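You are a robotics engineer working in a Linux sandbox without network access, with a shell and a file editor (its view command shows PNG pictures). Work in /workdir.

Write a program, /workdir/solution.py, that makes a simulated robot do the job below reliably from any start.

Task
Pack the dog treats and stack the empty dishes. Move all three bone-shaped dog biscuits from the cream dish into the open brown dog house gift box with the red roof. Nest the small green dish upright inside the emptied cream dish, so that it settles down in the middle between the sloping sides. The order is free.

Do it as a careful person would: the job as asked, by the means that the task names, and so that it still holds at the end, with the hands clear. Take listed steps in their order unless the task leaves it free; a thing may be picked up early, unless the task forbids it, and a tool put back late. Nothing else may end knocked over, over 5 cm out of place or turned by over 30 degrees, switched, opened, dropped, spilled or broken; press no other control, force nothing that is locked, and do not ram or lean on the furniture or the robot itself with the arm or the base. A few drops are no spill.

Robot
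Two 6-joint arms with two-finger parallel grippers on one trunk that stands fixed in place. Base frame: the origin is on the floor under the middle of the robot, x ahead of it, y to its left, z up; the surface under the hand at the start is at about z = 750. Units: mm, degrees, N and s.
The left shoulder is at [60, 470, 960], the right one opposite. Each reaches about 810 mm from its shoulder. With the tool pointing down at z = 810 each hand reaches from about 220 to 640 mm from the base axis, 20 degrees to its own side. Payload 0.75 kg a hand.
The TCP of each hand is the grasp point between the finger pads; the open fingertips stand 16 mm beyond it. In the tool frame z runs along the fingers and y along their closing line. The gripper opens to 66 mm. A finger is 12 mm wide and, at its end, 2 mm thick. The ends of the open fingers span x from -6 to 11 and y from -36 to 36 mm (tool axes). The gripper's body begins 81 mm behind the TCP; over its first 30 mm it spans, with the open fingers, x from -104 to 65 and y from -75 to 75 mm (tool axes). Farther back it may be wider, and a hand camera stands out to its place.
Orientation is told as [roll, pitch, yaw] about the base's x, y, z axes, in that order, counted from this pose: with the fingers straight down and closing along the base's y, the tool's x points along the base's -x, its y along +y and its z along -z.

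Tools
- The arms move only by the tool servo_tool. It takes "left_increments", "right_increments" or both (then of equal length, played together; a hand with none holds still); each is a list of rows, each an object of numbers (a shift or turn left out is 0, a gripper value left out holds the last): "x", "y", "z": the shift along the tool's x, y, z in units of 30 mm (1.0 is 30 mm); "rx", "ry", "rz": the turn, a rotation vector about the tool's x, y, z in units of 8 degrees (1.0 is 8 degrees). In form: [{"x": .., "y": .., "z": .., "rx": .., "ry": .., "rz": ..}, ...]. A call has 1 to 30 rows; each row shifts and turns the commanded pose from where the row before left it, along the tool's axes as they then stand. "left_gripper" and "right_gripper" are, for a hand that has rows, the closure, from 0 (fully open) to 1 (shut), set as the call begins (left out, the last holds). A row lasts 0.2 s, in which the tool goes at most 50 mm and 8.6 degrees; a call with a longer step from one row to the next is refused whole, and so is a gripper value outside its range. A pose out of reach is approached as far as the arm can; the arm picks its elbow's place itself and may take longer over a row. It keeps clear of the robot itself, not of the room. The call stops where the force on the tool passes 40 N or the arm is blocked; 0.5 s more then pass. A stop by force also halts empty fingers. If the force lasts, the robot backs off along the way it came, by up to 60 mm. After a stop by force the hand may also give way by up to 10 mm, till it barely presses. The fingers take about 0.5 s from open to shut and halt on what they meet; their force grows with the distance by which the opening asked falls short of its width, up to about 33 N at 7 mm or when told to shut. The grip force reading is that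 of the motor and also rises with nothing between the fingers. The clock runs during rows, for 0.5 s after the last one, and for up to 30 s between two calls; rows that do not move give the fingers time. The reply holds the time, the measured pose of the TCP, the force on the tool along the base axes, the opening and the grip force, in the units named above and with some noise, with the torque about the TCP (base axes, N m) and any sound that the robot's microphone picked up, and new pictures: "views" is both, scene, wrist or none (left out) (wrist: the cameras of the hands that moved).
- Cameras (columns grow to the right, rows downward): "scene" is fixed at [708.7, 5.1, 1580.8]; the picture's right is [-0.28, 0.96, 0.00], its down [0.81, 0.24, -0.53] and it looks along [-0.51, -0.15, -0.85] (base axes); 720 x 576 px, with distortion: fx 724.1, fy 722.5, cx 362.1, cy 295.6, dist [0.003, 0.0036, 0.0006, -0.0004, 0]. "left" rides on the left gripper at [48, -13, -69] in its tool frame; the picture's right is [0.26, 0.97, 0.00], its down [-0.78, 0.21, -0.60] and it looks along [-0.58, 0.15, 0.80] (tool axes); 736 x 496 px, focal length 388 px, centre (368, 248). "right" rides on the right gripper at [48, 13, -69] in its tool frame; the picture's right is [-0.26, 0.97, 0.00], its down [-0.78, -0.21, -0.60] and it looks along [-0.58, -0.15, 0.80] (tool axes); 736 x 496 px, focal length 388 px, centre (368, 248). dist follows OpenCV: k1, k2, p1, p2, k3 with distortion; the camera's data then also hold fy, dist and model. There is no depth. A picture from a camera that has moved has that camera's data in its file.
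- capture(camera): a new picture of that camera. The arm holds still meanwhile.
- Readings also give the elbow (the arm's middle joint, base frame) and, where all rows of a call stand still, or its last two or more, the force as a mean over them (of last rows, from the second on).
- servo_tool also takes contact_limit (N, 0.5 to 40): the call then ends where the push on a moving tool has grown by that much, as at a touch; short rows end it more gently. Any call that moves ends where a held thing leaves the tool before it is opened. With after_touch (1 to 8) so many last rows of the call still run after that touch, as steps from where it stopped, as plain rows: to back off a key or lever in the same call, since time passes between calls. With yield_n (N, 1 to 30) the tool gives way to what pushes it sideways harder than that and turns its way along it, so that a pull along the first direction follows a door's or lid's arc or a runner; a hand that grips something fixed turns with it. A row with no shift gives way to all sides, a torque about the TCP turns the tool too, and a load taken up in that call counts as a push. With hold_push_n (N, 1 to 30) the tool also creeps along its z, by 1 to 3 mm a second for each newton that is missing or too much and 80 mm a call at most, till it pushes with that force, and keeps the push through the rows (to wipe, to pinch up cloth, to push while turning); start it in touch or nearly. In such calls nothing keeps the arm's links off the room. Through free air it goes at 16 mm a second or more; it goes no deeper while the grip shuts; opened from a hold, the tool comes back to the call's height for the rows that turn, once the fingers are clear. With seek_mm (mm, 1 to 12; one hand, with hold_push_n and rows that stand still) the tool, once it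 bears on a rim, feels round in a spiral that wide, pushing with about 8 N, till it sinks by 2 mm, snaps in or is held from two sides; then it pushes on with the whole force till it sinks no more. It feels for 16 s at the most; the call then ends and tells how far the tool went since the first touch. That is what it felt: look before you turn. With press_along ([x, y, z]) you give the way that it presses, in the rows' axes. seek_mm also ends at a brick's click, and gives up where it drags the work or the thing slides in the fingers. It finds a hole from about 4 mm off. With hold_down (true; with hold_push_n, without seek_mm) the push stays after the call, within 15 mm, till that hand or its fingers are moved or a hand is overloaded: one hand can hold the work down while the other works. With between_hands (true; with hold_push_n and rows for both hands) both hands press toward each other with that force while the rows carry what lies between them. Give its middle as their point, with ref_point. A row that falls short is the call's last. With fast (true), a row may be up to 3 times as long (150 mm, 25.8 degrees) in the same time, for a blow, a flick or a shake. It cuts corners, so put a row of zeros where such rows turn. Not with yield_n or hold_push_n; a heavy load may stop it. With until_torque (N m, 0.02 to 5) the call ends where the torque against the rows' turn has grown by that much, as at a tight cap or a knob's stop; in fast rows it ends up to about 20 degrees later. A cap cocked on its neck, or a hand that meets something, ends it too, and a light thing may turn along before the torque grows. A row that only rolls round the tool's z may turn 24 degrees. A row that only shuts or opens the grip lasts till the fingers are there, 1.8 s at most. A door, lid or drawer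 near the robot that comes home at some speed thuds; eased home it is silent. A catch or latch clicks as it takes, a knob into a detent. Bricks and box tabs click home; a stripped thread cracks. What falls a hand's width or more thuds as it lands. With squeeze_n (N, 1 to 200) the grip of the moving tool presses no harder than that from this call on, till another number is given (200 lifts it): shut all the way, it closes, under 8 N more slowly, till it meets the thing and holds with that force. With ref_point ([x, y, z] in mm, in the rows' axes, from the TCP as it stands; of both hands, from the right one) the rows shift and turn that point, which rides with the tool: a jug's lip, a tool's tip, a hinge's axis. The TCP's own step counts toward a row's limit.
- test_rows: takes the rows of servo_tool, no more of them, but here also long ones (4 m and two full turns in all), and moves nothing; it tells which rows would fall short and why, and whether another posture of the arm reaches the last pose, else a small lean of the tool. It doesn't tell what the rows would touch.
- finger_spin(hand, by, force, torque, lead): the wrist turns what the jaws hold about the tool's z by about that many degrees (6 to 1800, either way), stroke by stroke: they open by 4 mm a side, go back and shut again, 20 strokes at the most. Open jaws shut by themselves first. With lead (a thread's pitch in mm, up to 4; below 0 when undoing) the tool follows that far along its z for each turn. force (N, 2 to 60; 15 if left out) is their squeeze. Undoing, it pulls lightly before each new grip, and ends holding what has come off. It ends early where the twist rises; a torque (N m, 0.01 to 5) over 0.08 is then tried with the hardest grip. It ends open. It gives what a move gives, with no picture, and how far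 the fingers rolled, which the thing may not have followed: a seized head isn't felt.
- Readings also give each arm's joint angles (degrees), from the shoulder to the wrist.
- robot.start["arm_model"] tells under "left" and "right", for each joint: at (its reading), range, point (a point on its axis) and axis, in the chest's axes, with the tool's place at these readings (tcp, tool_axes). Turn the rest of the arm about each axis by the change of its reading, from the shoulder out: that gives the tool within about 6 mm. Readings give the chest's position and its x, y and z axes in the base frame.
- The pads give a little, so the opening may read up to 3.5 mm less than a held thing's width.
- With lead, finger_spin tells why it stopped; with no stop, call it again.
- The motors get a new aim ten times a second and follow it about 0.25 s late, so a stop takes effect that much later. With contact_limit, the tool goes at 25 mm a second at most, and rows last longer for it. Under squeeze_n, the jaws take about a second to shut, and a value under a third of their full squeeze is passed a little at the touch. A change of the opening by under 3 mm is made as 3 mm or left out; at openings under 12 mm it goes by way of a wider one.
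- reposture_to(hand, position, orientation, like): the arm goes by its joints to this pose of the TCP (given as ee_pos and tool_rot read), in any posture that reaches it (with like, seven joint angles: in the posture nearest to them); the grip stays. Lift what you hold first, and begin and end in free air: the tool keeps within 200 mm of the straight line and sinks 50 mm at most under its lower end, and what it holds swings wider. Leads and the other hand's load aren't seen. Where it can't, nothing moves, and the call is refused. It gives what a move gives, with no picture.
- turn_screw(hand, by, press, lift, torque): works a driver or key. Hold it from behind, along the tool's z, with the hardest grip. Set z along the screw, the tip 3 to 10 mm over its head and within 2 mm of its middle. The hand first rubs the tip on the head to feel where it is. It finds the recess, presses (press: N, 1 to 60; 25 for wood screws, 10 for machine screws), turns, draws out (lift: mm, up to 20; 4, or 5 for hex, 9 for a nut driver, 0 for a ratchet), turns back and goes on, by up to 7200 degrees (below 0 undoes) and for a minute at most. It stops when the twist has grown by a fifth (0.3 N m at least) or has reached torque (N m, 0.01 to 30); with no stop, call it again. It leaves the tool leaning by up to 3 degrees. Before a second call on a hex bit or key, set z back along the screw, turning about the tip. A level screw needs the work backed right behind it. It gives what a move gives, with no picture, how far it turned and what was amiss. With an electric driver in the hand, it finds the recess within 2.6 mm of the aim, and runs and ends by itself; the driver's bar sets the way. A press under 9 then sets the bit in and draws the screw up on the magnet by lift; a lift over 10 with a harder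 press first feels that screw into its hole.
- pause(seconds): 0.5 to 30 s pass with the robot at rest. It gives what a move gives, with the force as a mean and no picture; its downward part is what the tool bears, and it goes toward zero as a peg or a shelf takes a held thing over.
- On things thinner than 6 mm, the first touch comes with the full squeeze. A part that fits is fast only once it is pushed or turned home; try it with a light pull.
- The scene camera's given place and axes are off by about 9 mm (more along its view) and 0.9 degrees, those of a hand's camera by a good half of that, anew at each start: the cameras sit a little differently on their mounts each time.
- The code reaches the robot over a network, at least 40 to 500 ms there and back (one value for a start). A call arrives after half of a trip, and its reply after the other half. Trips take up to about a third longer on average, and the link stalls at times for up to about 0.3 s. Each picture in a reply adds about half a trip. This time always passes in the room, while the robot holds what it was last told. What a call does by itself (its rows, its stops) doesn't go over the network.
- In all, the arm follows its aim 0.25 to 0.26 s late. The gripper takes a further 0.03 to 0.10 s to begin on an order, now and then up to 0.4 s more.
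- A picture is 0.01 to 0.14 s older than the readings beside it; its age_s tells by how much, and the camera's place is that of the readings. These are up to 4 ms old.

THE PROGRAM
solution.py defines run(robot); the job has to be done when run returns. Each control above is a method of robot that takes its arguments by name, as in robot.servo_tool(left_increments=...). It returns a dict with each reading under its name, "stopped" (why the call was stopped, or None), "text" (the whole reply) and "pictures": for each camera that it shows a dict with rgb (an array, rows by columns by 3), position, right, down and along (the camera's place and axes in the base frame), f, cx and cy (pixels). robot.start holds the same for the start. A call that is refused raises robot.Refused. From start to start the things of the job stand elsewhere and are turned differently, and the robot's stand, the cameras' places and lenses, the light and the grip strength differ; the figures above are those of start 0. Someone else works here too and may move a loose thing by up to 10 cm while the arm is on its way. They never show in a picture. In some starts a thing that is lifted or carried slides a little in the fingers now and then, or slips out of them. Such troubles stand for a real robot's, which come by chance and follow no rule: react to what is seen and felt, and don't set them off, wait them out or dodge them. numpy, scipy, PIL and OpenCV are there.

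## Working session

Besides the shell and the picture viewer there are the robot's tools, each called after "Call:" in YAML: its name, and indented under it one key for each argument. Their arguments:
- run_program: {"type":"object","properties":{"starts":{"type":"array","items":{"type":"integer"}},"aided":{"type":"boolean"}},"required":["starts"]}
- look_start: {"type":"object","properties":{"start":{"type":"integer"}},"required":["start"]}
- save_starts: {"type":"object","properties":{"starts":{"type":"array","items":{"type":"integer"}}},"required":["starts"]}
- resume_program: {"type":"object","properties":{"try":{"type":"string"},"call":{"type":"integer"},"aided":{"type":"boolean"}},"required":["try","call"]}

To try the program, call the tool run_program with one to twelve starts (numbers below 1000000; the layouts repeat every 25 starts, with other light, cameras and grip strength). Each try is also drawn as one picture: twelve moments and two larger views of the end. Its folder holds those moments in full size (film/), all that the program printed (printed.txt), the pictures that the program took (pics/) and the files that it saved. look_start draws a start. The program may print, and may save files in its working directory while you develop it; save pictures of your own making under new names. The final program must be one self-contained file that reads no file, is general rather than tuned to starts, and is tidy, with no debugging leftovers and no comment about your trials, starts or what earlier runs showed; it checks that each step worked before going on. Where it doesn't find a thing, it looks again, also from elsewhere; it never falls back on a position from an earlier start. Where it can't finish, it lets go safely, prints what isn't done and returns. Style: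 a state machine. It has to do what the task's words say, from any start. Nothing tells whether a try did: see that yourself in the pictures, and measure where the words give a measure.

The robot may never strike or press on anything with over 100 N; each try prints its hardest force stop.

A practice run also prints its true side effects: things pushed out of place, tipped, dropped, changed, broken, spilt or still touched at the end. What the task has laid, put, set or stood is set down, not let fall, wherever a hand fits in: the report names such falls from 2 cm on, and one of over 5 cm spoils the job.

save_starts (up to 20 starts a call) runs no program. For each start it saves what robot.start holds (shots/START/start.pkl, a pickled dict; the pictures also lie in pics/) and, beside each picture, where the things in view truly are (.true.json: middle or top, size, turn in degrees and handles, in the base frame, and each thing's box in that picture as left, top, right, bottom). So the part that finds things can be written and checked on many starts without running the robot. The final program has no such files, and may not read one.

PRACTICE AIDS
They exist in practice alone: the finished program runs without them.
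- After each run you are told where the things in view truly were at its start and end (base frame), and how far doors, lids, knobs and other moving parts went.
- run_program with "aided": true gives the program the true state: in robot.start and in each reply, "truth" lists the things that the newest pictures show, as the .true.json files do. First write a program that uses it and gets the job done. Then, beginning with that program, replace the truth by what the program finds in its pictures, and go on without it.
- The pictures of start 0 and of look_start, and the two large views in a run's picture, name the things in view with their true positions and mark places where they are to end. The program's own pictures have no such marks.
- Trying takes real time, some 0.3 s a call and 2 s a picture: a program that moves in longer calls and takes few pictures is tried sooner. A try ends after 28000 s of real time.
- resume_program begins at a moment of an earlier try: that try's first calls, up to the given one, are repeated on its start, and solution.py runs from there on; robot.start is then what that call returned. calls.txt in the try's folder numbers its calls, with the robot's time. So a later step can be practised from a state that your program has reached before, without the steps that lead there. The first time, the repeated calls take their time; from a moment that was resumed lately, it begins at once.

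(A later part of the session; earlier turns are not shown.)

Call:
run_program:
  starts: [107,108,120,121,123,124,117,105,102,116,128,134]
  aided: true

```text
start 107: the program ran to its end; ended at 177 s after 60 calls; force stops 0; side effects: none; picture: runs/013_start107/film.png
truly, at the start (base frame, mm): dog biscuit middle [328.0, 4.0, 761.0], turned -87.0 degrees; dog house gift box middle [522.0, -28.0, 794.0], turned -83.0 degrees; dog biscuit middle [350.0, 0.0, 761.0], turned -94.0 degrees; dog biscuit middle [372.0, -4.0, 761.0], turned -88.0 degrees; bead dish middle [304.0, -161.0, 765.0], turned 104.0 degrees; treat dish middle [350.0, 0.0, 766.0], turned -90.0 degrees; gift box roof middle [544.0, -25.0, 850.0], turned to 200.0 degrees (shut 0.0, open 200.0); stamping platform lid middle [545.0, 240.0, 764.0], turned to -0.3 degrees (shut 0.0, open 180.0); stamping platform middle [549.0, 240.0, 759.0], turned -90.0 degrees; woof word stamp middle [565.0, 235.0, 760.0], turned 90.0 degrees; cream card middle [490.0, 430.0, 750.0], its own corners [[450.0, 480.0, 750.0], [457.0, 375.0, 750.0], [531.0, 380.0, 750.0], [523.0, 485.0, 750.0]], 100% lying open; white card scrap middle [583.0, -190.0, 750.0], its own corners [[541.0, -135.0, 750.0], [541.0, -243.0, 750.0], [625.0, -244.0, 750.0], [625.0, -136.0, 750.0]], 100% lying open
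truly, at the end (base frame, mm): dog biscuit middle [504.0, -30.0, 773.0], turned -84.0 degrees; dog house gift box middle [522.0, -28.0, 794.0], turned -83.0 degrees; dog biscuit middle [504.0, -31.0, 764.0], turned -88.0 degrees; dog biscuit middle [508.0, -29.0, 755.0], turned -89.0 degrees; bead dish middle [346.0, -2.0, 772.0], turned -180.0 degrees; treat dish middle [348.0, -2.0, 766.0], turned -88.0 degrees; cream card middle [490.0, 430.0, 750.0], its own corners [[450.0, 480.0, 750.0], [457.0, 375.0, 750.0], [531.0, 380.0, 750.0], [523.0, 485.0, 750.0]], 100% lying open; kraft card middle [500.0, 560.0, 750.0], its own corners [[468.0, 615.0, 750.0], [459.0, 511.0, 750.0], [532.0, 504.0, 750.0], [542.0, 609.0, 750.0]], 100% lying open; stamp scrubbing pad middle [520.0, -610.0, 757.0], turned -90.0 degrees; small acrylic block middle [586.0, -320.0, 762.0], turned -85.0 degrees; stamping platform lid middle [545.0, 240.0, 764.0], turned to -0.3 degrees (shut 0.0, open 180.0); stamping platform middle [549.0, 240.0, 759.0], turned -90.0 degrees; woof word stamp middle [565.0, 235.0, 760.0], turned 90.0 degrees
truly, parts that move: gift box roof turns from 0 (shut) to 200 (open) degrees: 200 at the start, 200 to 200 on the way, 200 at the end; stamping platform lid turns from 0 (shut) to 180 (open) degrees: -0.3 at the start, -0.3 to -0.3 on the way, -0.3 at the end
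[60] Done: the biscuits are in the box and the green dish is nested in the cream dish.
calls 60 real s 220 cpu s 17

start 108: the program ran to its end; ended at 254 s after 87 calls; force stops 0; side effects: none; picture: runs/013_start108/film.png
truly, at the start (base frame, mm): dog biscuit middle [328.0, 4.0, 761.0], turned -87.0 degrees; dog house gift box middle [555.0, -36.0, 794.0], turned -137.0 degrees; dog biscuit middle [350.0, 0.0, 761.0], turned -94.0 degrees; dog biscuit middle [372.0, -4.0, 761.0], turned -88.0 degrees; bead dish middle [325.0, -296.0, 765.0], turned 82.0 degrees; treat dish middle [350.0, 0.0, 766.0], turned -90.0 degrees; gift box roof middle [570.0, -51.0, 850.0], turned to 200.0 degrees (shut 0.0, open 200.0); stamping platform lid middle [545.0, 240.0, 764.0], turned to -0.3 degrees (shut 0.0, open 180.0); stamping platform middle [549.0, 240.0, 759.0], turned -90.0 degrees; woof word stamp middle [565.0, 235.0, 760.0], turned 90.0 degrees; white card scrap middle [583.0, -190.0, 750.0], its own corners [[541.0, -135.0, 750.0], [541.0, -243.0, 750.0], [625.0, -244.0, 750.0], [625.0, -136.0, 750.0]], 100% lying open
truly, at the end (base frame, mm): dog house gift box middle [555.0, -35.0, 794.0], turned -137.0 degrees; dog biscuit middle [537.0, -19.0, 764.0], turned 39.0 degrees; dog biscuit middle [538.0, -24.0, 773.0], turned -137.0 degrees; bead dish middle [352.0, 10.0, 772.0], turned 146.0 degrees; treat dish middle [349.0, 9.0, 766.0], turned -92.0 degrees; stamp scrubbing pad middle [520.0, -610.0, 757.0], turned -90.0 degrees; small acrylic block middle [586.0, -320.0, 762.0], turned -85.0 degrees
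truly, parts that move: gift box roof turns from 0 (shut) to 200 (open) degrees: 200 at the start, 200 to 200 on the way, 200 at the end; stamping platform lid turns from 0 (shut) to 180 (open) degrees: -0.3 at the start, -0.3 to -0.3 on the way, -0.3 at the end
[36] Setback: the fingers closed on nothing
[87] Done: the biscuits are in the box and the green dish is nested in the cream dish.
calls 87 real s 311 cpu s 23

start 120: the program ran to its end; ended at 176 s after 62 calls; force stops 0; side effects: none; picture: runs/013_start120/film.png
truly, at the start (base frame, mm): dog biscuit middle [328.0, 4.0, 761.0], turned -87.0 degrees; dog house gift box middle [504.0, -68.0, 794.0], turned -6.0 degrees; dog biscuit middle [350.0, 0.0, 761.0], turned -94.0 degrees; dog biscuit middle [372.0, -4.0, 761.0], turned -88.0 degrees; bead dish middle [359.0, -269.0, 765.0], turned 116.0 degrees; treat dish middle [350.0, 0.0, 766.0], turned -90.0 degrees; gift box roof middle [506.0, -46.0, 850.0], turned to 200.0 degrees (shut 0.0, open 200.0); white card scrap middle [583.0, -190.0, 750.0], its own corners [[541.0, -135.0, 750.0], [541.0, -243.0, 750.0], [625.0, -244.0, 750.0], [625.0, -136.0, 750.0]], 100% lying open; small acrylic block middle [586.0, -320.0, 762.0], turned -85.0 degrees; dog stamp middle [672.0, -302.0, 769.0], turned -90.0 degrees; large acrylic block middle [673.0, -303.0, 758.0], turned 90.0 degrees
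truly, at the end (base frame, mm): dog biscuit middle [502.0, -81.0, 755.0], turned 169.0 degrees; dog house gift box middle [504.0, -68.0, 794.0], turned -6.0 degrees; dog biscuit middle [502.0, -82.0, 764.0], turned 172.0 degrees; dog biscuit middle [503.0, -86.0, 773.0], turned 174.0 degrees; bead dish middle [353.0, 7.0, 772.0], turned 158.0 degrees; treat dish middle [351.0, 6.0, 766.0], turned -89.0 degrees; cream card middle [490.0, 430.0, 750.0], its own corners [[450.0, 480.0, 750.0], [457.0, 375.0, 750.0], [531.0, 380.0, 750.0], [523.0, 485.0, 750.0]], 100% lying open; kraft card middle [500.0, 560.0, 750.0], its own corners [[468.0, 615.0, 750.0], [459.0, 511.0, 750.0], [532.0, 504.0, 750.0], [542.0, 609.0, 750.0]], 100% lying open; stamp scrubbing pad middle [520.0, -610.0, 757.0], turned -90.0 degrees; small acrylic block middle [586.0, -320.0, 762.0], turned -85.0 degrees; stamping platform lid middle [545.0, 240.0, 764.0], turned to -0.3 degrees (shut 0.0, open 180.0); stamping platform middle [549.0, 240.0, 759.0], turned -90.0 degrees; woof word stamp middle [565.0, 235.0, 760.0], turned 90.0 degrees; blue card blank middle [650.0, 510.0, 750.0], its own corners [[573.0, 612.0, 750.0], [580.0, 402.0, 750.0], [728.0, 407.0, 750.0], [720.0, 617.0, 750.0]], 100% lying open
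truly, parts that move: gift box roof turns from 0 (shut) to 200 (open) degrees: 200 at the start, 200 to 200 on the way, 200 at the end; stamping platform lid turns from 0 (shut) to 180 (open) degrees: -0.3 at the start, -0.3 to -0.3 on the way, -0.3 at the end
[62] Done: the biscuits are in the box and the green dish is nested in the cream dish.
calls 62 real s 220 cpu s 18

start 121: the program ran to its end; ended at 170 s after 62 calls; force stops 0; side effects: none; picture: runs/013_start121/film.png
truly, at the start (base frame, mm): dog biscuit middle [278.0, 54.0, 761.0], turned -87.0 degrees; dog house gift box middle [507.0, 86.0, 794.0], turned -36.0 degrees; dog biscuit middle [300.0, 50.0, 761.0], turned -94.0 degrees; dog biscuit middle [322.0, 46.0, 761.0], turned -88.0 degrees; bead dish middle [285.0, -95.0, 765.0], turned -108.0 degrees; treat dish middle [300.0, 50.0, 766.0], turned -90.0 degrees; gift box roof middle [520.0, 103.0, 850.0], turned to 200.0 degrees (shut 0.0, open 200.0); stamping platform lid middle [495.0, 290.0, 764.0], turned to -0.3 degrees (shut 0.0, open 180.0); stamping platform middle [499.0, 290.0, 759.0], turned -90.0 degrees; woof word stamp middle [515.0, 285.0, 760.0], turned 90.0 degrees; white card scrap middle [533.0, -139.0, 750.0], its own corners [[491.0, -85.0, 750.0], [491.0, -193.0, 750.0], [575.0, -194.0, 750.0], [575.0, -86.0, 750.0]], 100% lying open; small acrylic block middle [536.0, -270.0, 762.0], turned -85.0 degrees
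truly, at the end (base frame, mm): dog house gift box middle [507.0, 86.0, 794.0], turned -37.0 degrees; dog biscuit middle [503.0, 64.0, 773.0], turned -40.0 degrees; bead dish middle [302.0, 44.0, 772.0], turned -98.0 degrees; treat dish middle [302.0, 44.0, 766.0], turned -90.0 degrees; stamp scrubbing pad middle [470.0, -560.0, 757.0], turned -90.0 degrees; stamping platform lid middle [495.0, 290.0, 764.0], turned to -0.3 degrees (shut 0.0, open 180.0); stamping platform middle [499.0, 290.0, 759.0], turned -90.0 degrees; small acrylic block middle [536.0, -270.0, 762.0], turned -85.0 degrees; bowl stamp middle [594.0, -565.0, 756.0], turned -90.0 degrees; stamp case lid middle [619.0, -565.0, 766.0], turned to -0.0 degrees (shut 0.0, open 178.0); black ink pad middle [630.0, -353.0, 760.0], turned -109.0 degrees; stamp case middle [617.0, -565.0, 754.0], turned -90.0 degrees; black ink pad lid middle [630.0, -353.0, 755.0], turned -109.0 degrees; bone stamp middle [640.0, -523.0, 756.0], turned -90.0 degrees; gift box roof middle [520.0, 103.0, 850.0], turned to 200.0 degrees (shut 0.0, open 200.0); dog stamp middle [622.0, -251.0, 769.0], turned -90.0 degrees
truly, parts that move: gift box roof turns from 0 (shut) to 200 (open) degrees: 200 at the start, 200 to 200 on the way, 200 at the end; stamping platform lid turns from 0 (shut) to 180 (open) degrees: -0.3 at the start, -0.3 to -0.3 on the way, -0.3 at the end; stamp case lid turns from 0 (shut) to 178 (open) degrees: -0 at the start, -0 to -0 on the way, -0 at the end
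[62] Done: the biscuits are in the box and the green dish is nested in the cream dish.
calls 62 real s 214 cpu s 18

start 123: the program ran to its end; ended at 174 s after 60 calls; force stops 0; side effects: none; picture: runs/013_start123/film.png
truly, at the start (base frame, mm): dog biscuit middle [328.0, 4.0, 761.0], turned -87.0 degrees; dog house gift box middle [498.0, 99.0, 794.0], turned 155.0 degrees; dog biscuit middle [350.0, 0.0, 761.0], turned -94.0 degrees; dog biscuit middle [372.0, -4.0, 761.0], turned -88.0 degrees; bead dish middle [383.0, -257.0, 765.0], turned -171.0 degrees; treat dish middle [350.0, 0.0, 766.0], turned -90.0 degrees; gift box roof middle [489.0, 79.0, 850.0], turned to 200.0 degrees (shut 0.0, open 200.0); white card scrap middle [583.0, -189.0, 750.0], its own corners [[541.0, -135.0, 750.0], [541.0, -243.0, 750.0], [625.0, -244.0, 750.0], [625.0, -136.0, 750.0]], 100% lying open; small acrylic block middle [586.0, -320.0, 762.0], turned -85.0 degrees; stamping platform lid middle [545.0, 240.0, 764.0], turned to -0.3 degrees (shut 0.0, open 180.0); stamping platform middle [549.0, 240.0, 759.0], turned -90.0 degrees; dog stamp middle [672.0, -301.0, 769.0], turned -90.0 degrees; woof word stamp middle [565.0, 235.0, 760.0], turned 90.0 degrees
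truly, at the end (base frame, mm): dog biscuit middle [509.0, 115.0, 764.0], turned -25.0 degrees; dog house gift box middle [498.0, 99.0, 794.0], turned 155.0 degrees; dog biscuit middle [507.0, 115.0, 755.0], turned -29.0 degrees; dog biscuit middle [496.0, 100.0, 759.0], turned -33.0 degrees; bead dish middle [350.0, -10.0, 772.0], turned -138.0 degrees; treat dish middle [349.0, -10.0, 766.0], turned -88.0 degrees; cream card middle [490.0, 430.0, 750.0], its own corners [[449.0, 480.0, 750.0], [457.0, 375.0, 750.0], [531.0, 380.0, 750.0], [523.0, 485.0, 750.0]], 100% lying open; kraft card middle [500.0, 560.0, 750.0], its own corners [[468.0, 616.0, 750.0], [459.0, 511.0, 750.0], [532.0, 504.0, 750.0], [541.0, 609.0, 750.0]], 100% lying open; stamp scrubbing pad middle [520.0, -610.0, 757.0], turned -90.0 degrees; small acrylic block middle [586.0, -320.0, 762.0], turned -85.0 degrees; stamping platform lid middle [545.0, 240.0, 764.0], turned to -0.3 degrees (shut 0.0, open 180.0); stamping platform middle [549.0, 240.0, 759.0], turned -90.0 degrees; woof word stamp middle [565.0, 235.0, 760.0], turned 90.0 degrees; blue card blank middle [650.0, 510.0, 750.0], its own corners [[572.0, 612.0, 750.0], [580.0, 402.0, 750.0], [728.0, 408.0, 750.0], [720.0, 618.0, 750.0]], 100% lying open
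truly, parts that move: gift box roof turns from 0 (shut) to 200 (open) degrees: 200 at the start, 200 to 200 on the way, 200 at the end; stamping platform lid turns from 0 (shut) to 180 (open) degrees: -0.3 at the start, -0.3 to -0.3 on the way, -0.3 at the end
[60] Done: the biscuits are in the box and the green dish is nested in the cream dish.
calls 60 real s 215 cpu s 19

start 124: the program ran to its end; ended at 348 s after 110 calls; force stops 0; side effects: none; picture: runs/013_start124/film.png
truly, at the start (base frame, mm): dog biscuit middle [278.0, -46.0, 761.0], turned -87.0 degrees; dog house gift box middle [544.0, -48.0, 794.0], turned 50.0 degrees; dog biscuit middle [300.0, -50.0, 761.0], turned -94.0 degrees; dog biscuit middle [322.0, -54.0, 761.0], turned -88.0 degrees; bead dish middle [353.0, -310.0, 765.0], turned 88.0 degrees; treat dish middle [300.0, -50.0, 766.0], turned -90.0 degrees; gift box roof middle [528.0, -34.0, 850.0], turned to 200.0 degrees (shut 0.0, open 200.0); stamping platform lid middle [495.0, 190.0, 764.0], turned to -0.3 degrees (shut 0.0, open 180.0); stamping platform middle [499.0, 190.0, 759.0], turned -90.0 degrees; woof word stamp middle [515.0, 185.0, 760.0], turned 90.0 degrees; small acrylic block middle [536.0, -370.0, 762.0], turned -85.0 degrees; white card scrap middle [533.0, -239.0, 750.0], its own corners [[491.0, -185.0, 750.0], [491.0, -293.0, 750.0], [575.0, -294.0, 750.0], [575.0, -186.0, 750.0]], 100% lying open; kraft card offcut middle [675.0, 110.0, 750.0], its own corners [[681.0, 150.0, 750.0], [638.0, 95.0, 750.0], [669.0, 70.0, 750.0], [712.0, 125.0, 750.0]], 100% lying open; dog stamp middle [622.0, -351.0, 769.0], turned -90.0 degrees; cream card middle [440.0, 380.0, 750.0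], its own corners [[399.0, 430.0, 750.0], [407.0, 325.0, 750.0], [481.0, 330.0, 750.0], [473.0, 435.0, 750.0]], 100% lying open; large acrylic block middle [623.0, -353.0, 758.0], turned 90.0 degrees
truly, at the end (base frame, mm): dog house gift box middle [545.0, -48.0, 794.0], turned 50.0 degrees; dog biscuit middle [571.0, -46.0, 773.0], turned -131.0 degrees; bead dish middle [302.0, -38.0, 772.0], turned 81.0 degrees; treat dish middle [302.0, -35.0, 766.0], turned -88.0 degrees; cream card middle [440.0, 380.0, 750.0], its own corners [[399.0, 430.0, 750.0], [407.0, 325.0, 750.0], [481.0, 330.0, 750.0], [473.0, 435.0, 750.0]], 100% lying open; kraft card middle [450.0, 510.0, 750.0], its own corners [[418.0, 566.0, 750.0], [409.0, 461.0, 750.0], [482.0, 454.0, 750.0], [491.0, 559.0, 750.0]], 100% lying open; small acrylic block middle [536.0, -370.0, 762.0], turned -85.0 degrees; stamp scrubbing pad middle [470.0, -660.0, 757.0], turned -90.0 degrees; blue card blank middle [600.0, 460.0, 750.0], its own corners [[522.0, 562.0, 750.0], [530.0, 352.0, 750.0], [678.0, 358.0, 750.0], [670.0, 568.0, 750.0]], 100% lying open; black ink pad middle [630.0, -453.0, 760.0], turned -109.0 degrees; dog stamp middle [622.0, -351.0, 769.0], turned -90.0 degrees; white card scrap middle [533.0, -239.0, 750.0], its own corners [[491.0, -185.0, 750.0], [491.0, -293.0, 750.0], [575.0, -294.0, 750.0], [575.0, -186.0, 750.0]], 100% lying open; black ink pad lid middle [630.0, -453.0, 755.0], turned -109.0 degrees; large acrylic block middle [623.0, -353.0, 758.0], turned 90.0 degrees; stamping platform lid middle [495.0, 190.0, 764.0], turned to -0.3 degrees (shut 0.0, open 180.0); stamping platform middle [499.0, 190.0, 759.0], turned -90.0 degrees
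truly, parts that move: gift box roof turns from 0 (shut) to 200 (open) degrees: 200 at the start, 200 to 200 on the way, 200 at the end; stamping platform lid turns from 0 (shut) to 180 (open) degrees: -0.3 at the start, -0.3 to -0.3 on the way, -0.3 at the end
[50] Setback: there is no safe grip on the green dish
[54] Setback: there is no safe grip on the green dish
[59] Setback: there is no safe grip on the green dish
[64] Setback: there is no safe grip on the green dish
[70] Setback: there is no safe grip on the green dish
[75] Setback: there is no safe grip on the green dish
[80] Setback: there is no safe grip on the green dish
[86] Setback: there is no safe grip on the green dish
[110] Done: the biscuits are in the box and the green dish is nested in the cream dish.
calls 110 real s 418 cpu s 46

start 117: the program ran to its end; ended at 230 s after 77 calls; force stops 0; side effects: none; picture: runs/013_start117/film.png
truly, at the start (base frame, mm): dog biscuit middle [328.0, 4.0, 761.0], turned -87.0 degrees; dog house gift box middle [505.0, 36.0, 794.0], turned 37.0 degrees; dog biscuit middle [350.0, 0.0, 761.0], turned -94.0 degrees; dog biscuit middle [372.0, -4.0, 761.0], turned -88.0 degrees; bead dish middle [406.0, -233.0, 765.0], turned 47.0 degrees; treat dish middle [350.0, 0.0, 766.0], turned -90.0 degrees; gift box roof middle [492.0, 53.0, 850.0], turned to 200.0 degrees (shut 0.0, open 200.0); stamping platform lid middle [545.0, 240.0, 764.0], turned to -0.3 degrees (shut 0.0, open 180.0); stamping platform middle [549.0, 240.0, 759.0], turned -90.0 degrees; woof word stamp middle [565.0, 235.0, 760.0], turned 90.0 degrees; white card scrap middle [583.0, -189.0, 750.0], its own corners [[541.0, -135.0, 750.0], [541.0, -243.0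, 750.0], [625.0, -244.0, 750.0], [625.0, -136.0, 750.0]], 100% lying open; cream card middle [490.0, 430.0, 750.0], its own corners [[449.0, 480.0, 750.0], [457.0, 375.0, 750.0], [531.0, 380.0, 750.0], [523.0, 485.0, 750.0]], 100% lying open
truly, at the end (base frame, mm): dog biscuit middle [524.0, 24.0, 764.0], turned 48.0 degrees; dog house gift box middle [505.0, 36.0, 794.0], turned 37.0 degrees; dog biscuit middle [504.0, 44.0, 759.0], turned 44.0 degrees; bead dish middle [347.0, 4.0, 772.0], turned 80.0 degrees; treat dish middle [346.0, 5.0, 766.0], turned -90.0 degrees; stamp scrubbing pad middle [520.0, -610.0, 757.0], turned -90.0 degrees; small acrylic block middle [586.0, -320.0, 762.0], turned -85.0 degrees; stamping platform lid middle [545.0, 240.0, 764.0], turned to -0.3 degrees (shut 0.0, open 180.0); stamping platform middle [549.0, 240.0, 759.0], turned -90.0 degrees
truly, parts that move: gift box roof turns from 0 (shut) to 200 (open) degrees: 200 at the start, 200 to 200 on the way, 200 at the end; stamping platform lid turns from 0 (shut) to 180 (open) degrees: -0.3 at the start, -0.3 to -0.3 on the way, -0.3 at the end
[38] Setback: the biscuit is no longer where it was
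[77] Done: the biscuits are in the box and the green dish is nested in the cream dish.
calls 77 real s 282 cpu s 22

start 105: the program ran to its end; ended at 227 s after 77 calls; force stops 0; side effects: none; picture: runs/013_start105/film.png
truly, at the start (base frame, mm): dog biscuit middle [328.0, 4.0, 761.0], turned -87.0 degrees; dog house gift box middle [507.0, 74.0, 794.0], turned 72.0 degrees; dog biscuit middle [350.0, 0.0, 761.0], turned -94.0 degrees; dog biscuit middle [372.0, -4.0, 761.0], turned -88.0 degrees; bead dish middle [355.0, -279.0, 765.0], turned 31.0 degrees; treat dish middle [350.0, 0.0, 766.0], turned -90.0 degrees; gift box roof middle [486.0, 80.0, 850.0], turned to 200.0 degrees (shut 0.0, open 200.0); white card scrap middle [583.0, -189.0, 750.0], its own corners [[541.0, -135.0, 750.0], [541.0, -243.0, 750.0], [625.0, -244.0, 750.0], [625.0, -136.0, 750.0]], 100% lying open; small acrylic block middle [586.0, -320.0, 762.0], turned -85.0 degrees; stamping platform lid middle [545.0, 240.0, 764.0], turned to -0.3 degrees (shut 0.0, open 180.0); stamping platform middle [549.0, 240.0, 759.0], turned -90.0 degrees; woof word stamp middle [565.0, 235.0, 760.0], turned 90.0 degrees
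truly, at the end (base frame, mm): dog biscuit middle [525.0, 75.0, 773.0], turned 73.0 degrees; dog house gift box middle [506.0, 74.0, 794.0], turned 73.0 degrees; dog biscuit middle [529.0, 73.0, 764.0], turned 73.0 degrees; bead dish middle [345.0, 6.0, 772.0], turned 78.0 degrees; treat dish middle [346.0, 8.0, 766.0], turned -86.0 degrees; stamp scrubbing pad middle [520.0, -610.0, 757.0], turned -90.0 degrees; small acrylic block middle [586.0, -320.0, 762.0], turned -85.0 degrees; stamping platform lid middle [545.0, 240.0, 764.0], turned to -0.3 degrees (shut 0.0, open 180.0); stamping platform middle [549.0, 240.0, 759.0], turned -90.0 degrees
truly, parts that move: gift box roof turns from 0 (shut) to 200 (open) degrees: 200 at the start, 200 to 200 on the way, 200 at the end; stamping platform lid turns from 0 (shut) to 180 (open) degrees: -0.3 at the start, -0.3 to -0.3 on the way, -0.3 at the end
[40] Setback: the fingers closed on nothing
[77] Done: the biscuits are in the box and the green dish is nested in the cream dish.
calls 77 real s 276 cpu s 21

start 102: the program ran to its end; ended at 453 s after 169 calls; force stops 0; side effects: none; picture: runs/013_start102/film.png
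truly, at the start (base frame, mm): dog biscuit middle [328.0, -46.0, 761.0], turned -87.0 degrees; dog house gift box middle [531.0, -37.0, 794.0], turned -136.0 degrees; dog biscuit middle [350.0, -50.0, 761.0], turned -94.0 degrees; dog biscuit middle [372.0, -54.0, 761.0], turned -88.0 degrees; bead dish middle [343.0, -317.0, 765.0], turned 76.0 degrees; treat dish middle [350.0, -50.0, 766.0], turned -90.0 degrees; gift box roof middle [546.0, -53.0, 850.0], turned to 200.0 degrees (shut 0.0, open 200.0); white card scrap middle [583.0, -239.0, 750.0], its own corners [[541.0, -185.0, 750.0], [541.0, -293.0, 750.0], [625.0, -294.0, 750.0], [625.0, -186.0, 750.0]], 100% lying open; stamping platform lid middle [545.0, 190.0, 764.0], turned to -0.3 degrees (shut 0.0, open 180.0); small acrylic block middle [586.0, -370.0, 762.0], turned -85.0 degrees; stamping platform middle [549.0, 190.0, 759.0], turned -90.0 degrees; woof word stamp middle [565.0, 185.0, 760.0], turned 90.0 degrees
truly, at the end (base frame, mm): dog house gift box middle [531.0, -37.0, 794.0], turned -136.0 degrees; bead dish middle [347.0, -43.0, 772.0], turned 83.0 degrees; treat dish middle [348.0, -44.0, 766.0], turned -91.0 degrees; cream card middle [490.0, 380.0, 750.0], its own corners [[449.0, 430.0, 750.0], [457.0, 325.0, 750.0], [531.0, 330.0, 750.0], [523.0, 435.0, 750.0]], 100% lying open; kraft card middle [500.0, 510.0, 750.0], its own corners [[468.0, 566.0, 750.0], [459.0, 461.0, 750.0], [532.0, 454.0, 750.0], [541.0, 559.0, 750.0]], 100% lying open; stamp scrubbing pad middle [520.0, -660.0, 757.0], turned -90.0 degrees; blue card blank middle [650.0, 460.0, 750.0], its own corners [[572.0, 562.0, 750.0], [580.0, 352.0, 750.0], [728.0, 358.0, 750.0], [720.0, 568.0, 750.0]],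 100% lying open; stamping platform lid middle [545.0, 190.0, 764.0], turned to -0.3 degrees (shut 0.0, open 180.0)
truly, parts that move: gift box roof turns from 0 (shut) to 200 (open) degrees: 200 at the start, 200 to 200 on the way, 200 at the end; stamping platform lid turns from 0 (shut) to 180 (open) degrees: -0.3 at the start, -0.3 to -0.3 on the way, -0.3 at the end
[50] Setback: the green dish is no longer where it was
[64] Setback: the green dish is not in the fingers
[82] Setback: the green dish is not in the fingers
[98] Setback: the green dish is not in the fingers
[114] Setback: the green dish is not in the fingers
[130] Setback: the green dish is not in the fingers
[169] Done: the biscuits are in the box and the green dish is nested in the cream dish.
calls 169 real s 578 cpu s 42

start 116: the program ran to its end; ended at 182 s after 63 calls; force stops 0; side effects: none; picture: runs/013_start116/film.png
truly, at the start (base frame, mm): dog biscuit middle [328.0, 4.0, 761.0], turned -87.0 degrees; dog house gift box middle [518.0, 70.0, 794.0], turned -133.0 degrees; dog biscuit middle [350.0, 0.0, 761.0], turned -94.0 degrees; dog biscuit middle [372.0, -4.0, 761.0], turned -88.0 degrees; bead dish middle [338.0, -177.0, 765.0], turned 122.0 degrees; treat dish middle [350.0, 0.0, 766.0], turned -90.0 degrees; gift box roof middle [533.0, 55.0, 850.0], turned to 200.0 degrees (shut 0.0, open 200.0); stamping platform lid middle [545.0, 240.0, 764.0], turned to -0.3 degrees (shut 0.0, open 180.0); stamping platform middle [549.0, 240.0, 759.0], turned -90.0 degrees; woof word stamp middle [565.0, 235.0, 760.0], turned 90.0 degrees
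truly, at the end (base frame, mm): dog house gift box middle [518.0, 70.0, 794.0], turned -133.0 degrees; dog biscuit middle [503.0, 83.0, 773.0], turned -131.0 degrees; bead dish middle [348.0, -8.0, 772.0], turned 158.0 degrees; treat dish middle [349.0, -8.0, 766.0], turned -90.0 degrees; cream card middle [490.0, 430.0, 750.0], its own corners [[449.0, 480.0, 750.0], [457.0, 375.0, 750.0], [531.0, 380.0, 750.0], [523.0, 485.0, 750.0]], 100% lying open; kraft card middle [500.0, 560.0, 750.0], its own corners [[468.0, 616.0, 750.0], [459.0, 511.0, 750.0], [532.0, 504.0, 750.0], [541.0, 609.0, 750.0]], 100% lying open; stamp scrubbing pad middle [520.0, -610.0, 757.0], turned -90.0 degrees; small acrylic block middle [586.0, -320.0, 762.0], turned -85.0 degrees; stamping platform lid middle [545.0, 240.0, 764.0], turned to -0.3 degrees (shut 0.0, open 180.0); stamping platform middle [549.0, 240.0, 759.0], turned -90.0 degrees; woof word stamp middle [565.0, 235.0, 760.0], turned 90.0 degrees; blue card blank middle [650.0, 510.0, 750.0], its own corners [[572.0, 612.0, 750.0], [580.0, 402.0, 750.0], [728.0, 408.0, 750.0], [720.0, 618.0, 750.0]], 100% lying open
truly, parts that move: gift box roof turns from 0 (shut) to 200 (open) degrees: 200 at the start, 200 to 200 on the way, 200 at the end; stamping platform lid turns from 0 (shut) to 180 (open) degrees: -0.3 at the start, -0.3 to -0.3 on the way, -0.3 at the end
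[63] Done: the biscuits are in the box and the green dish is nested in the cream dish.
calls 63 real s 231 cpu s 20

start 128: the program ran to its end; ended at 207 s after 72 calls; force stops 0; side effects: none; picture: runs/013_start128/film.png
truly, at the start (base frame, mm): dog biscuit middle [378.0, 4.0, 761.0], turned -87.0 degrees; dog house gift box middle [568.0, 10.0, 794.0], turned -15.0 degrees; dog biscuit middle [400.0, 0.0, 761.0], turned -94.0 degrees; dog biscuit middle [422.0, -4.0, 761.0], turned -88.0 degrees; bead dish middle [395.0, -257.0, 765.0], turned 100.0 degrees; treat dish middle [400.0, 0.0, 766.0], turned -90.0 degrees; gift box roof middle [573.0, 31.0, 850.0], turned to 200.0 degrees (shut 0.0, open 200.0); stamping platform lid middle [595.0, 240.0, 764.0], turned to -0.3 degrees (shut 0.0, open 180.0); stamping platform middle [599.0, 240.0, 759.0], turned -90.0 degrees; woof word stamp middle [615.0, 235.0, 760.0], turned 90.0 degrees
truly, at the end (base frame, mm): dog biscuit middle [569.0, 26.0, 759.0], turned 171.0 degrees; dog house gift box middle [567.0, 9.0, 794.0], turned -14.0 degrees; dog biscuit middle [570.0, 0.0, 755.0], turned 164.0 degrees; dog biscuit middle [562.0, -16.0, 759.0], turned 165.0 degrees; bead dish middle [401.0, 0.0, 772.0], turned 139.0 degrees; treat dish middle [400.0, 1.0, 766.0], turned -89.0 degrees; cream card middle [540.0, 430.0, 750.0], its own corners [[500.0, 480.0, 750.0], [507.0, 375.0, 750.0], [581.0, 380.0, 750.0], [573.0, 485.0, 750.0]], 100% lying open; kraft card middle [550.0, 560.0, 750.0], its own corners [[518.0, 615.0, 750.0], [509.0, 511.0, 750.0], [582.0, 504.0, 750.0], [592.0, 609.0, 750.0]], 100% lying open; stamp scrubbing pad middle [570.0, -610.0, 757.0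], turned -90.0 degrees
truly, parts that move: gift box roof turns from 0 (shut) to 200 (open) degrees: 200 at the start, 200 to 200 on the way, 200 at the end; stamping platform lid turns from 0 (shut) to 180 (open) degrees: -0.3 at the start, -0.3 to -0.3 on the way, -0.3 at the end
[37] Setback: the fingers closed on nothing
[72] Done: the biscuits are in the box and the green dish is nested in the cream dish.
calls 72 real s 258 cpu s 20

start 134: the program ran to its end; ended at 173 s after 64 calls; force stops 0; side effects: none; picture: runs/013_start134/film.png
truly, at the start (base frame, mm): dog biscuit middle [278.0, 54.0, 761.0], turned -87.0 degrees; dog house gift box middle [628.0, 89.0, 794.0], turned -1.0 degrees; dog biscuit middle [300.0, 50.0, 761.0], turned -94.0 degrees; dog biscuit middle [322.0, 46.0, 761.0], turned -88.0 degrees; bead dish middle [280.0, -221.0, 765.0], turned -36.0 degrees; treat dish middle [300.0, 50.0, 766.0], turned -90.0 degrees; stamping platform lid middle [495.0, 290.0, 764.0], turned to -0.3 degrees (shut 0.0, open 180.0); white card scrap middle [533.0, -140.0, 750.0], its own corners [[491.0, -85.0, 750.0], [491.0, -193.0, 750.0], [575.0, -194.0, 750.0], [575.0, -86.0, 750.0]], 100% lying open; gift box roof middle [628.0, 111.0, 850.0], turned to 200.0 degrees (shut 0.0, open 200.0); small acrylic block middle [536.0, -270.0, 762.0], turned -85.0 degrees; stamping platform middle [499.0, 290.0, 759.0], turned -90.0 degrees; woof word stamp middle [515.0, 285.0, 760.0], turned 90.0 degrees; dog stamp middle [622.0, -252.0, 769.0], turned -90.0 degrees; large acrylic block middle [623.0, -253.0, 758.0], turned 90.0 degrees
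truly, at the end (base frame, mm): dog house gift box middle [627.0, 89.0, 794.0], turned -1.0 degrees; bead dish middle [300.0, 58.0, 772.0], turned -48.0 degrees; treat dish middle [299.0, 58.0, 766.0], turned -90.0 degrees; cream card middle [440.0, 480.0, 750.0], its own corners [[400.0, 530.0, 750.0], [407.0, 425.0, 750.0], [481.0, 430.0, 750.0], [473.0, 535.0, 750.0]], 100% lying open; stamp scrubbing pad middle [470.0, -560.0, 757.0], turned -90.0 degrees; kraft card middle [450.0, 610.0, 750.0], its own corners [[418.0, 665.0, 750.0], [409.0, 561.0, 750.0], [482.0, 554.0, 750.0], [492.0, 659.0, 750.0]], 100% lying open; stamping platform lid middle [495.0, 290.0, 764.0], turned to -0.3 degrees (shut 0.0, open 180.0); stamping platform middle [499.0, 290.0, 759.0], turned -90.0 degrees; woof word stamp middle [515.0, 285.0, 760.0], turned 90.0 degrees; small acrylic block middle [536.0, -270.0, 762.0], turned -85.0 degrees; bowl stamp middle [594.0, -565.0, 756.0], turned -90.0 degrees; stamp case lid middle [619.0, -565.0, 766.0], turned to -0.0 degrees (shut 0.0, open 178.0); blue card blank middle [600.0, 560.0, 750.0], its own corners [[523.0, 662.0, 750.0], [530.0, 452.0, 750.0], [678.0, 458.0, 750.0], [670.0, 667.0, 750.0]], 100% lying open; black ink pad middle [629.0, -354.0, 760.0], turned -109.0 degrees; stamp case middle [617.0, -565.0, 754.0], turned -90.0 degrees; black ink pad lid middle [629.0, -354.0, 755.0], turned -109.0 degrees
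truly, parts that move: stamping platform lid turns from 0 (shut) to 180 (open) degrees: -0.3 at the start, -0.3 to -0.3 on the way, -0.3 at the end; gift box roof turns from 0 (shut) to 200 (open) degrees: 200 at the start, 200 to 200 on the way, 200 at the end; stamp case lid turns from 0 (shut) to 178 (open) degrees: -0 at the start, -0 to -0 on the way, -0 at the end
[64] Done: the biscuits are in the box and the green dish is nested in the cream dish.
calls 64 real s 222 cpu s 19
```

```bash
cd /workdir && cat dev/around.sh && python3 -m dev.stats 013 | cut -c1-260; for s in 108 105 128; do echo "=== $s"; grep -n -B16 -A3 "closed on nothing" runs/013_start$s/log.txt | cut -c1-230; done
```

```text
#!/bin/bash
# around.sh RUN before after : the log around each setback
grep -h -B${2:-12} -A${3:-2} '^!! Setback' runs/$1*/log.txt | cut -c1-190
013_start102 BIS92 BIS'77 BOX96 BOX'98 CRE87 CRE'67 GRE94 GRE'80 |F29 cost45 bz [14.6 14.7 14.7] dep [18.  12.4] lean [21.3] ['noload@reach_box', 'the green dish is no longer where it w', 'noload@centre_dish', 'the green dish is not in the fingers', 'noload@ce
013_start105 BIS88 BIS'85 BOX98 BOX'97 CRE81 CRE'96 GRE96 GRE'86 |F30 cost47 bz [14.  14.2 14. ] dep [17.6 16. ] lean [22.] ['the fingers closed on nothing']
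013_start107 BIS88 BIS'79 BOX99 BOX'86 CRE84 CRE'97 GRE85 GRE'82 |F30 cost39 bz [13.3 13.3 13.9] dep [15.  12.9] lean [20.] []
013_start108 BIS97 BIS'84 BOX97 BOX'90 CRE68 CRE'90 GRE96 GRE'86 |F29 cost87 bz [13.7 13.6 13.6] dep [15.6 13.9] lean [20.7] ['noload@reach_box', 'noload@reach_box', 'the fingers closed on nothing', 'noload@reach_box']
013_start116 BIS95 BIS'77 BOX94 BOX'89 CRE86 CRE'98 GRE80 GRE'80 |F25 cost37 bz [13.8 13.7 14. ] dep [16.1 17.4] lean [21.4] ['noload@reach_box', 'noload@reach_box', 'noload@reach_box']
013_start117 BIS92 BIS'84 BOX99 BOX'93 CRE84 CRE'86 GRE85 GRE'88 |F33 cost51 bz [14.6 14.2 13.9] dep [19.  18.5] lean [28.2] ['the biscuit is no longer where it was']
013_start120 BIS91 BIS'76 BOX100 BOX'89 CRE85 CRE'95 GRE96 GRE'85 |F29 cost38 bz [14.1 13.7 14.5] dep [16.7 11.9] lean [20.7] []
013_start121 BIS91 BIS'68 BOX95 BOX'77 CRE96 CRE'96 GRE96 GRE'87 |F32 cost54 bz [13.2 13.6 13.7] dep [16.3 15.7] lean [21.6] ['noload@reach_box', 'noload@reach_box']
013_start123 BIS94 BIS'86 BOX95 BOX'79 CRE87 CRE'97 GRE98 GRE'86 |F27 cost37 bz [13.9 14.4 14.1] dep [19.3 18.7] lean [26.1] ['noload@reach_box', 'noload@reach_box', 'noload@reach_box']
013_start124 BIS97 BIS'92 BOX98 BOX'95 CRE50 CRE'100 GRE93 GRE'89 |F28 cost53 bz [14.  14.1 14. ] dep [15.6 14.4] lean [21.6] ['there is no safe grip on the green dis', 'there is no safe grip on the green dis', 'there is no safe grip on the green dis', 'there 
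013_start128 BIS97 BIS'84 BOX98 BOX'94 CRE95 CRE'95 GRE98 GRE'85 |F28 cost37 bz [15.8 14.7 14.6] dep [15.5 15. ] lean [19.8] ['the fingers closed on nothing']
013_start134 BIS93 BIS'93 BOX97 BOX'97 CRE91 CRE'85 GRE96 GRE'81 |F29 cost57 bz [13.9 14.3 14. ] dep [15.2 14.9] lean [20.4] []
=== 108
91-   truth {'dog biscu': [(541.0, -27.0, 755.0, -142.0, 0), (540.0, -21.0, 764.0, 40.0, 0), (372.0, 1.0, 761.0, -89.0, 0)], 'dog house': [(555.0, -35.0, 794.0, -137.0, 0)]}
92-[30] t=89 l to [505.3  23.2 897.5] err [-1.3 -0.4 -1.9] rot 0.2 q [-45.  41.  65.  -1.  44.   6.] F [ 13. -14.  -4.] op 43.5 0.0
93-      again x1 BOX [552.2 -34.9 747.4] d [ 0.6 -3.2 -0.8] yaw -139.1 tilt 1.2 sup 0.90 shown 0.56
94-## reach_biscuit
95-[31] t=93 l to [302.7 -22.9 899.6] err [ 1.1 -0.2  0.9] rot 0.6 q [-65.  42.  58.   4.  78. -48.] F [ 2. -4.  6.] op 43.5 0.1
96-      found CREAM [349.6   8.2 753.7]  yaw 0.7 tilt 1.2 sup 0.99 shown 0.85
97-      found BISCUIT [375.2   3.3 760.5]  yaw 89.5 tilt 0.0 sup 1.00 shown 0.81
98-   plan cost 5 at [377.4   3.9 774.8] lean 7 opening 50 standoffs [45]
99-[32] t=97 l to [372.    4.  819.5] err [ 0.5 -1.1  1.2] rot 0.2 q [-59.  51.  56.   9.  72. -61.] F [ 2. -4.  5.] op 49.5 0.0
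100-      again x1 CREAM [351.9  10.7 752.9] d [0.1 1.8 2.9] yaw -0.7 tilt 0.2 sup 0.99 shown 0.31
101-      found BISCUIT [375.3   6.3 762.7]  yaw 89.6 tilt 0.0 sup 0.99 shown 1.00
102-## take_biscuit
103-   truth {'dog biscu': [(541.0, -27.0, 755.0, -142.0, 0), (540.0, -21.0, 764.0, 40.0, 0), (347.0, 18.0, 761.0, -91.0, 0)]}
104-[33] t=99 l to [376.1   7.  788. ] err [0.1 0.  0.1] rot 0.1 q [-59.  54.  58.   9.  68. -62.] F [-0. -2.  5.] op 49.5 0.1
105-[34] t=100 l to [377.4   7.  777.1] err [ 0.4 -0.6  0.7] rot 0.3 q [-59.  55.  58.   9.  67. -61.] F [-10.  16.   5.] op 49.5 0.0
106-[36] t=107 l to [372.    7.  821.7] err [ 1.5  1.4 -1.9] rot 0.6 q [-59.  51.  57.   9.  72. -61.] F [  9. -17.  -6.] op 0.0 13.0
107:!! Setback: the fingers closed on nothing
108-## recover
109-## survey
110-[37] t=113 l to [ 340.  450. 1060.] err [-4.  -0.2  2.5] rot 1.6 q [ -5. -15. 106.   2.  90.  -6.] F [11. -2.  3.] op 0.0 12.7
=== 105
96-[34] t=96 l to [517.   82.2 896. ] err [ 1.3 -0.6 -0.9] rot 0.3 q [-39.  43.  57.  -3.  64. -21.] F [ 19. -16.  -3.] op 43.2 0.0
97-      again x1 BOX [508.6  73.3 752.4] d [-0.9  1.5  1. ] yaw 71.2 tilt 0.8 sup 0.99 shown 0.72
98-## reach_biscuit
99-[35] t=100 l to [ 263.5    6.6 1018.2] err [2.6 0.9 4.5] rot 1.0 q [-66.  22.  68.  -0.  79. -67.] F [ 10. -20.   4.] op 43.2 0.1
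100-      found CREAM [346.7  -6.2 752.6]  yaw 2.4 tilt 0.8 sup 0.92 shown 1.00
101-      found BISCUIT [326.2  -1.3 760.7]  yaw 91.8 tilt 0.0 sup 1.00 shown 1.00
102-   plan cost 3 at [329.8  -1.6 774.4] lean 2 opening 49 standoffs [45]
103-[36] t=105 l to [328.5  -1.7 819.3] err [-1.1  0.7 -1.2] rot 0.4 q [-60.  46.  65.  -1.  67. -62.] F [ 0. -1.  5.] op 49.2 0.0
104-      again x1 CREAM [346.   -4.2 750.8] d [-2.   1.7  0.8] yaw -0.5 tilt 0.5 sup 0.99 shown 0.51
105-      found BISCUIT [324.6   0.  761.4]  yaw 92.6 tilt 0.1 sup 0.98 shown 1.00
106-## take_biscuit
107-   truth {'dog biscu': [(356.0, -7.0, 761.0, -85.0, 0), (529.0, 73.0, 764.0, 73.0, 0), (529.0, 74.0, 755.0, 75.0, 0)]}
108-[37] t=106 l to [327.8  -0.3 786.1] err [-0.6 -0.5 -0. ] rot 0.3 q [-60.  48.  67.  -1.  63. -62.] F [ 2. -4.  6.] op 49.2 0.1
109-[38] t=108 l to [328.2  -0.2 775.1] err [-0.5 -0.1  0.6] rot 0.2 q [-60.  49.  67.  -1.  62. -62.] F [ 3. -6.  8.] op 48.8 0.1
110-   truth {'dog biscu': [(357.0, -4.0, 761.0, -87.0, 0), (529.0, 73.0, 764.0, 73.0, 0), (529.0, 74.0, 755.0, 75.0, 0)], 'treat dis': [(350.0, 4.0, 766.0, -91.0, 0)]}
111-[40] t=114 l to [326.8  -0.3 820.1] err [ 0.8  2.  -0.4] rot 0.2 q [-60.  45.  67.  -1.  66. -62.] F [-2.  2. -8.] op 0.0 16.4
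112:!! Setback: the fingers closed on nothing
113-## recover
114-## survey
115-[41] t=120 l to [ 340.  450. 1060.] err [-2.6  0.4  0.7] rot 1.0 q [ -2. -16. 107.  -3.  88.  -1.] F [13. -2.  4.] op 0.0 16.2
=== 128
97-[31] t=92 r to [544.8 -64.4 898. ] err [ 0.9 -0.2 -0.4] rot 0.2 q [ 34.  41.  65.  28.  46. -51.] F [18. 13. -4.] op 44.6 0.1
98-      again x1 BOX [572.4   1.2 750.8] d [ 0.8 -1.3 -0.6] yaw -17.1 tilt 0.3 sup 0.97 shown 0.65
99-## reach_biscuit
100-[32] t=97 r to [ 325.    -8.4 1007.5] err [-0.3  0.8  5.1] rot 0.8 q [60. 27. 60.  1. 80. 66.] F [ 2.  3. -5.] op 44.6 0.1
101-      found CREAM [394.2   1.  754.6]  yaw 0.1 tilt 1.1 sup 1.00 shown 1.00
102-      found BISCUIT [375.7   4.9 760.5]  yaw 91.2 tilt 0.0 sup 1.00 shown 1.00
103-   plan cost 2 at [379.2   4.4 774.3] lean 2 opening 50 standoffs [45]
104-   truth {'dog biscu': [(384.0, 3.0, 761.0, -85.0, 0), (570.0, -1.0, 755.0, 163.0, 0), (562.0, -16.0, 759.0, 165.0, 39)]}
105-[33] t=102 r to [377.3   4.4 819.2] err [-0.7 -0.7 -1.3] rot 0.3 q [56. 51. 54.  1. 72. 55.] F [2. 3. 5.] op 50.5 0.1
106-      again x1 CREAM [396.    1.5 748.6] d [ 0.1  1.  -1.4] yaw 0.2 tilt 0.3 sup 0.99 shown 0.74
107-      found BISCUIT [379.7   5.3 756.4]  yaw 91.8 tilt 0.0 sup 1.00 shown 1.00
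108-## take_biscuit
109-   truth {'dog biscu': [(408.0, -2.0, 761.0, -83.0, 0), (570.0, -1.0, 755.0, 163.0, 0), (562.0, -16.0, 759.0, 165.0, 39)]}
110-[34] t=104 r to [382.8   4.9 781.2] err [ 0.1 -0.1  0.4] rot 0.2 q [56. 55. 54.  1. 68. 54.] F [1. 1. 5.] op 50.5 0.1
111-[35] t=105 r to [383.2   4.9 770.2] err [0.5 0.5 0.8] rot 0.5 q [56. 56. 53.  1. 68. 53.] F [ -8. -10.   5.] op 50.5 0.0
112-[37] t=112 r to [381.3   4.8 815.2] err [-0.2 -0.3 -0.1] rot 0.4 q [56. 52. 52.  1. 73. 54.] F [ 2.  4. -7.] op 0.0 25.5
113:!! Setback: the fingers closed on nothing
114-## recover
115-## survey
116-[38] t=118 r to [ 340. -450. 1060.] err [-1.4  0.5  4.9] rot 1.6 q [  2. -17. 106.   4.  88.   1.] F [11.  1.  6.] op 0.0 26.5
```

```bash
cd /workdir && echo "=== 124"; awk '/## check_dishes/{f=1} f' runs/013_start124/log.txt | grep -v "scene BISC" | cut -c1-200 | head -75
```

```text
=== 124
## check_dishes
   truth {'dog biscu': [(571.0, -46.0, 773.0, -131.0, 2)]}
[49] t=131 r to [436.6  -3.2 982.2] err [-0.2 -0.5 -0.5] rot 0.2 q [  50.   31.   66.    3.   54. -108.] F [-11. -14.  -4.] op 43.5 0.0
      found CREAM [504.7 161.9 752.2]  yaw 0.2 tilt 1.1 sup 0.53 shown 1.00
## reach_dish
[50] t=137 r to [ 276.8 -284.8  932. ] err [1.4 0.3 3.1] rot 1.1 q [ 56.  -6. 126. -25.  66.  21.] F [ 8. 10. -2.] op 43.5 0.0
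      found GREEN [ 360.2 -316.3  752.6]  yaw -2.0 tilt 1.0 sup 0.96 shown 1.00
!! Setback: there is no safe grip on the green dish
## recover
## survey
[51] t=141 r to [ 340. -450. 1060.] err [-4.   2.9 -1.8] rot 0.5 q [  5. -15. 107.  -0.  89.   5.] F [ 0.  1. -8.] op 43.5 0.1
      NONE; best BISCUIT [617.6   3.7 754.6]  yaw 78.6 tilt 0.0 sup 0.47 shown 0.57
## check_dishes
[53] t=149 r to [464.9  19.1 972.8] err [0.5 0.3 1.1] rot 0.2 q [ 50.  40.  51.   2.  60. -86.] F [-17. -20.  -5.] op 43.5 0.1
      found CREAM [505.8 167.2 749.8]  yaw 5.2 tilt 1.2 sup 0.53 shown 1.00
## reach_dish
[54] t=154 r to [ 286.2 -287.8  932. ] err [-1.5 -0.8  2. ] rot 0.4 q [ 54.  -5. 125. -25.  66.  19.] F [10. 10. -2.] op 43.5 0.1
      found GREEN [ 359.5 -316.1  752.8]  yaw -4.9 tilt 0.8 sup 0.97 shown 1.00
!! Setback: there is no safe grip on the green dish
## recover
## survey
[55] t=158 r to [ 340. -450. 1060.] err [-4.1  1.4 -2.5] rot 0.7 q [  5. -15. 107.  -0.  89.   4.] F [ 0.  0. -9.] op 43.5 0.1
## check_dishes
[58] t=167 r to [470.6  19.6 970.5] err [ 1.3 -2.4  3.1] rot 0.5 q [  49.   37.   59.    4.   50. -108.] F [-15. -17.  -3.] op 43.5 0.1
      found CREAM [481.7 173.5 744.7]  yaw -0.7 tilt 1.5 sup 0.56 shown 0.95
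      found CREAM [552.2  43.2 750. ]  yaw -13.0 tilt 0.3 sup 0.52 shown 0.33
## reach_dish
[59] t=173 r to [ 282.3 -298.1  932. ] err [-0.1 -1.1 -1.6] rot 0.4 q [ 53.  -8. 129. -25.  63.  12.] F [10. 10. -2.] op 43.5 0.1
      found GREEN [ 359.6 -316.   752.8]  yaw -5.9 tilt 0.6 sup 0.99 shown 1.00
!! Setback: there is no safe grip on the green dish
## recover
## survey
[60] t=177 r to [ 340. -450. 1060.] err [-0.7 -0.4 -0.6] rot 0.5 q [  4. -14. 106.  -0.  89.   4.] F [  0.   1. -10.] op 43.5 0.0
## check_dishes
[63] t=186 r to [450.4  19.9 970.5] err [ 0.6 -0.8  0.6] rot 0.5 q [  51.   34.   64.    4.   48. -107.] F [-10. -13.  -1.] op 43.5 0.1
      found CREAM [461.2 172.6 745.1]  yaw -4.9 tilt 0.5 sup 0.54 shown 0.99
## reach_dish
[64] t=192 r to [ 282.5 -297.6  932. ] err [ 0.4 -0.7 -0.4] rot 0.2 q [ 53.  -9. 129. -26.  63.  12.] F [ 8. 10. -1.] op 43.5 0.1
      found GREEN [ 359.8 -315.9  752.6]  yaw -7.0 tilt 0.8 sup 0.99 shown 1.00
!! Setback: there is no safe grip on the green dish
## recover
## survey
[65] t=196 r to [ 340. -450. 1060.] err [0.6 0.6 0.4] rot 0.7 q [  4. -14. 106.  -0.  89.   4.] F [ 0.  1. -9.] op 43.5 0.1
## check_dishes
[68] t=205 r to [442.7  33.3 982.2] err [ 2.3 -2.4 -0.1] rot 0.5 q [  52.   39.   52.    3.   61. -107.] F [-16. -21.  -4.] op 43.5 0.2
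      found CREAM [505.5 167.1 751.4]  yaw 7.6 tilt 1.5 sup 0.57 shown 0.86
[69] t=207 r to [470.5  19.1 970.5] err [ -1.5   0.6 -13. ] rot 1.5 q [  49.   38.   59.    4.   51. -108.] F [17. 20.  0.] op 43.5 0.1
      found CREAM [463.2 171.5 746.8]  yaw -10.4 tilt 0.6 sup 0.53 shown 1.00
## reach_dish
[70] t=214 r to [ 282.4 -297.5  932. ] err [-1.3 -0.7  2. ] rot 0.4 q [ 54.  -9. 129. -25.  63.  12.] F [ 9. 10. -2.] op 43.5 0.1
      found GREEN [ 360.  -315.9  752.8]  yaw -3.0 tilt 0.7 sup 0.99 shown 1.00
!! Setback: there is no safe grip on the green dish
## recover
## survey
[71] t=217 r to [ 340. -450. 1060.] err [-0.7  0.   0.6] rot 0.7 q [  4. -15. 106.   0.  89.   4.] F [-1.  3. -9.] op 43.5 0.0
      NONE; best BISCUIT [618.6  11.7 762.2]  yaw 93.0 tilt 83.6 sup 0.44 shown 0.60
## check_dishes
[74] t=227 r to [444.6  34.  982.2] err [ 1.1 -0.4  1.2] rot 0.7 q [  52.   39.   51.    2.   61. -106.] F [-15. -21.  -4.] op 43.5 0.1
      found CREAM [480.6 168.5 750.2]  yaw 1.9 tilt 1.5 sup 0.51 shown 1.00
## reach_dish
[75] t=233 r to [ 282.8 -297.6  932. ] err [-1.  -1.7  0.9] rot 0.2 q [ 53.  -9. 129. -25.  63.  11.] F [10. 10. -0.] op 43.5 0.0
      found GREEN [ 359.8 -316.2  752.3]  yaw -1.9 tilt 0.9 sup 0.98 shown 1.00
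!! Setback: there is no safe grip on the green dish
## recover
## survey
[76] t=237 r to [ 340. -450. 1060.] err [2.4 2.1 1.1] rot 0.8 q [  4. -14. 106.   0.  89.   4.] F [-0.  1. -8.] op 43.5 0.1
## check_dishes
[79] t=246 r to [449.8  18.7 970.5] err [ 0.5 -1.9  0.6] rot 0.4 q [  50.   34.   65.    4.   48. -108.] F [-13. -18.  -3.] op 43.5 0.1
      found CREAM [461.4 171.7 746.2]  yaw 2.8 tilt 0.8 sup 0.54 shown 1.00
## reach_dish
[80] t=252 r to [ 282.2 -297.9  932. ] err [-0.3  0.2  1.3] rot 0.3 q [ 54.  -9. 129. -25.  63.  12.] F [10. 10. -2.] op 43.5 0.0
      found GREEN [ 359.8 -316.   752.7]  yaw -4.2 tilt 0.7 sup 0.99 shown 1.00
!! Setback: there is no safe grip on the green dish
## recover
## survey
```

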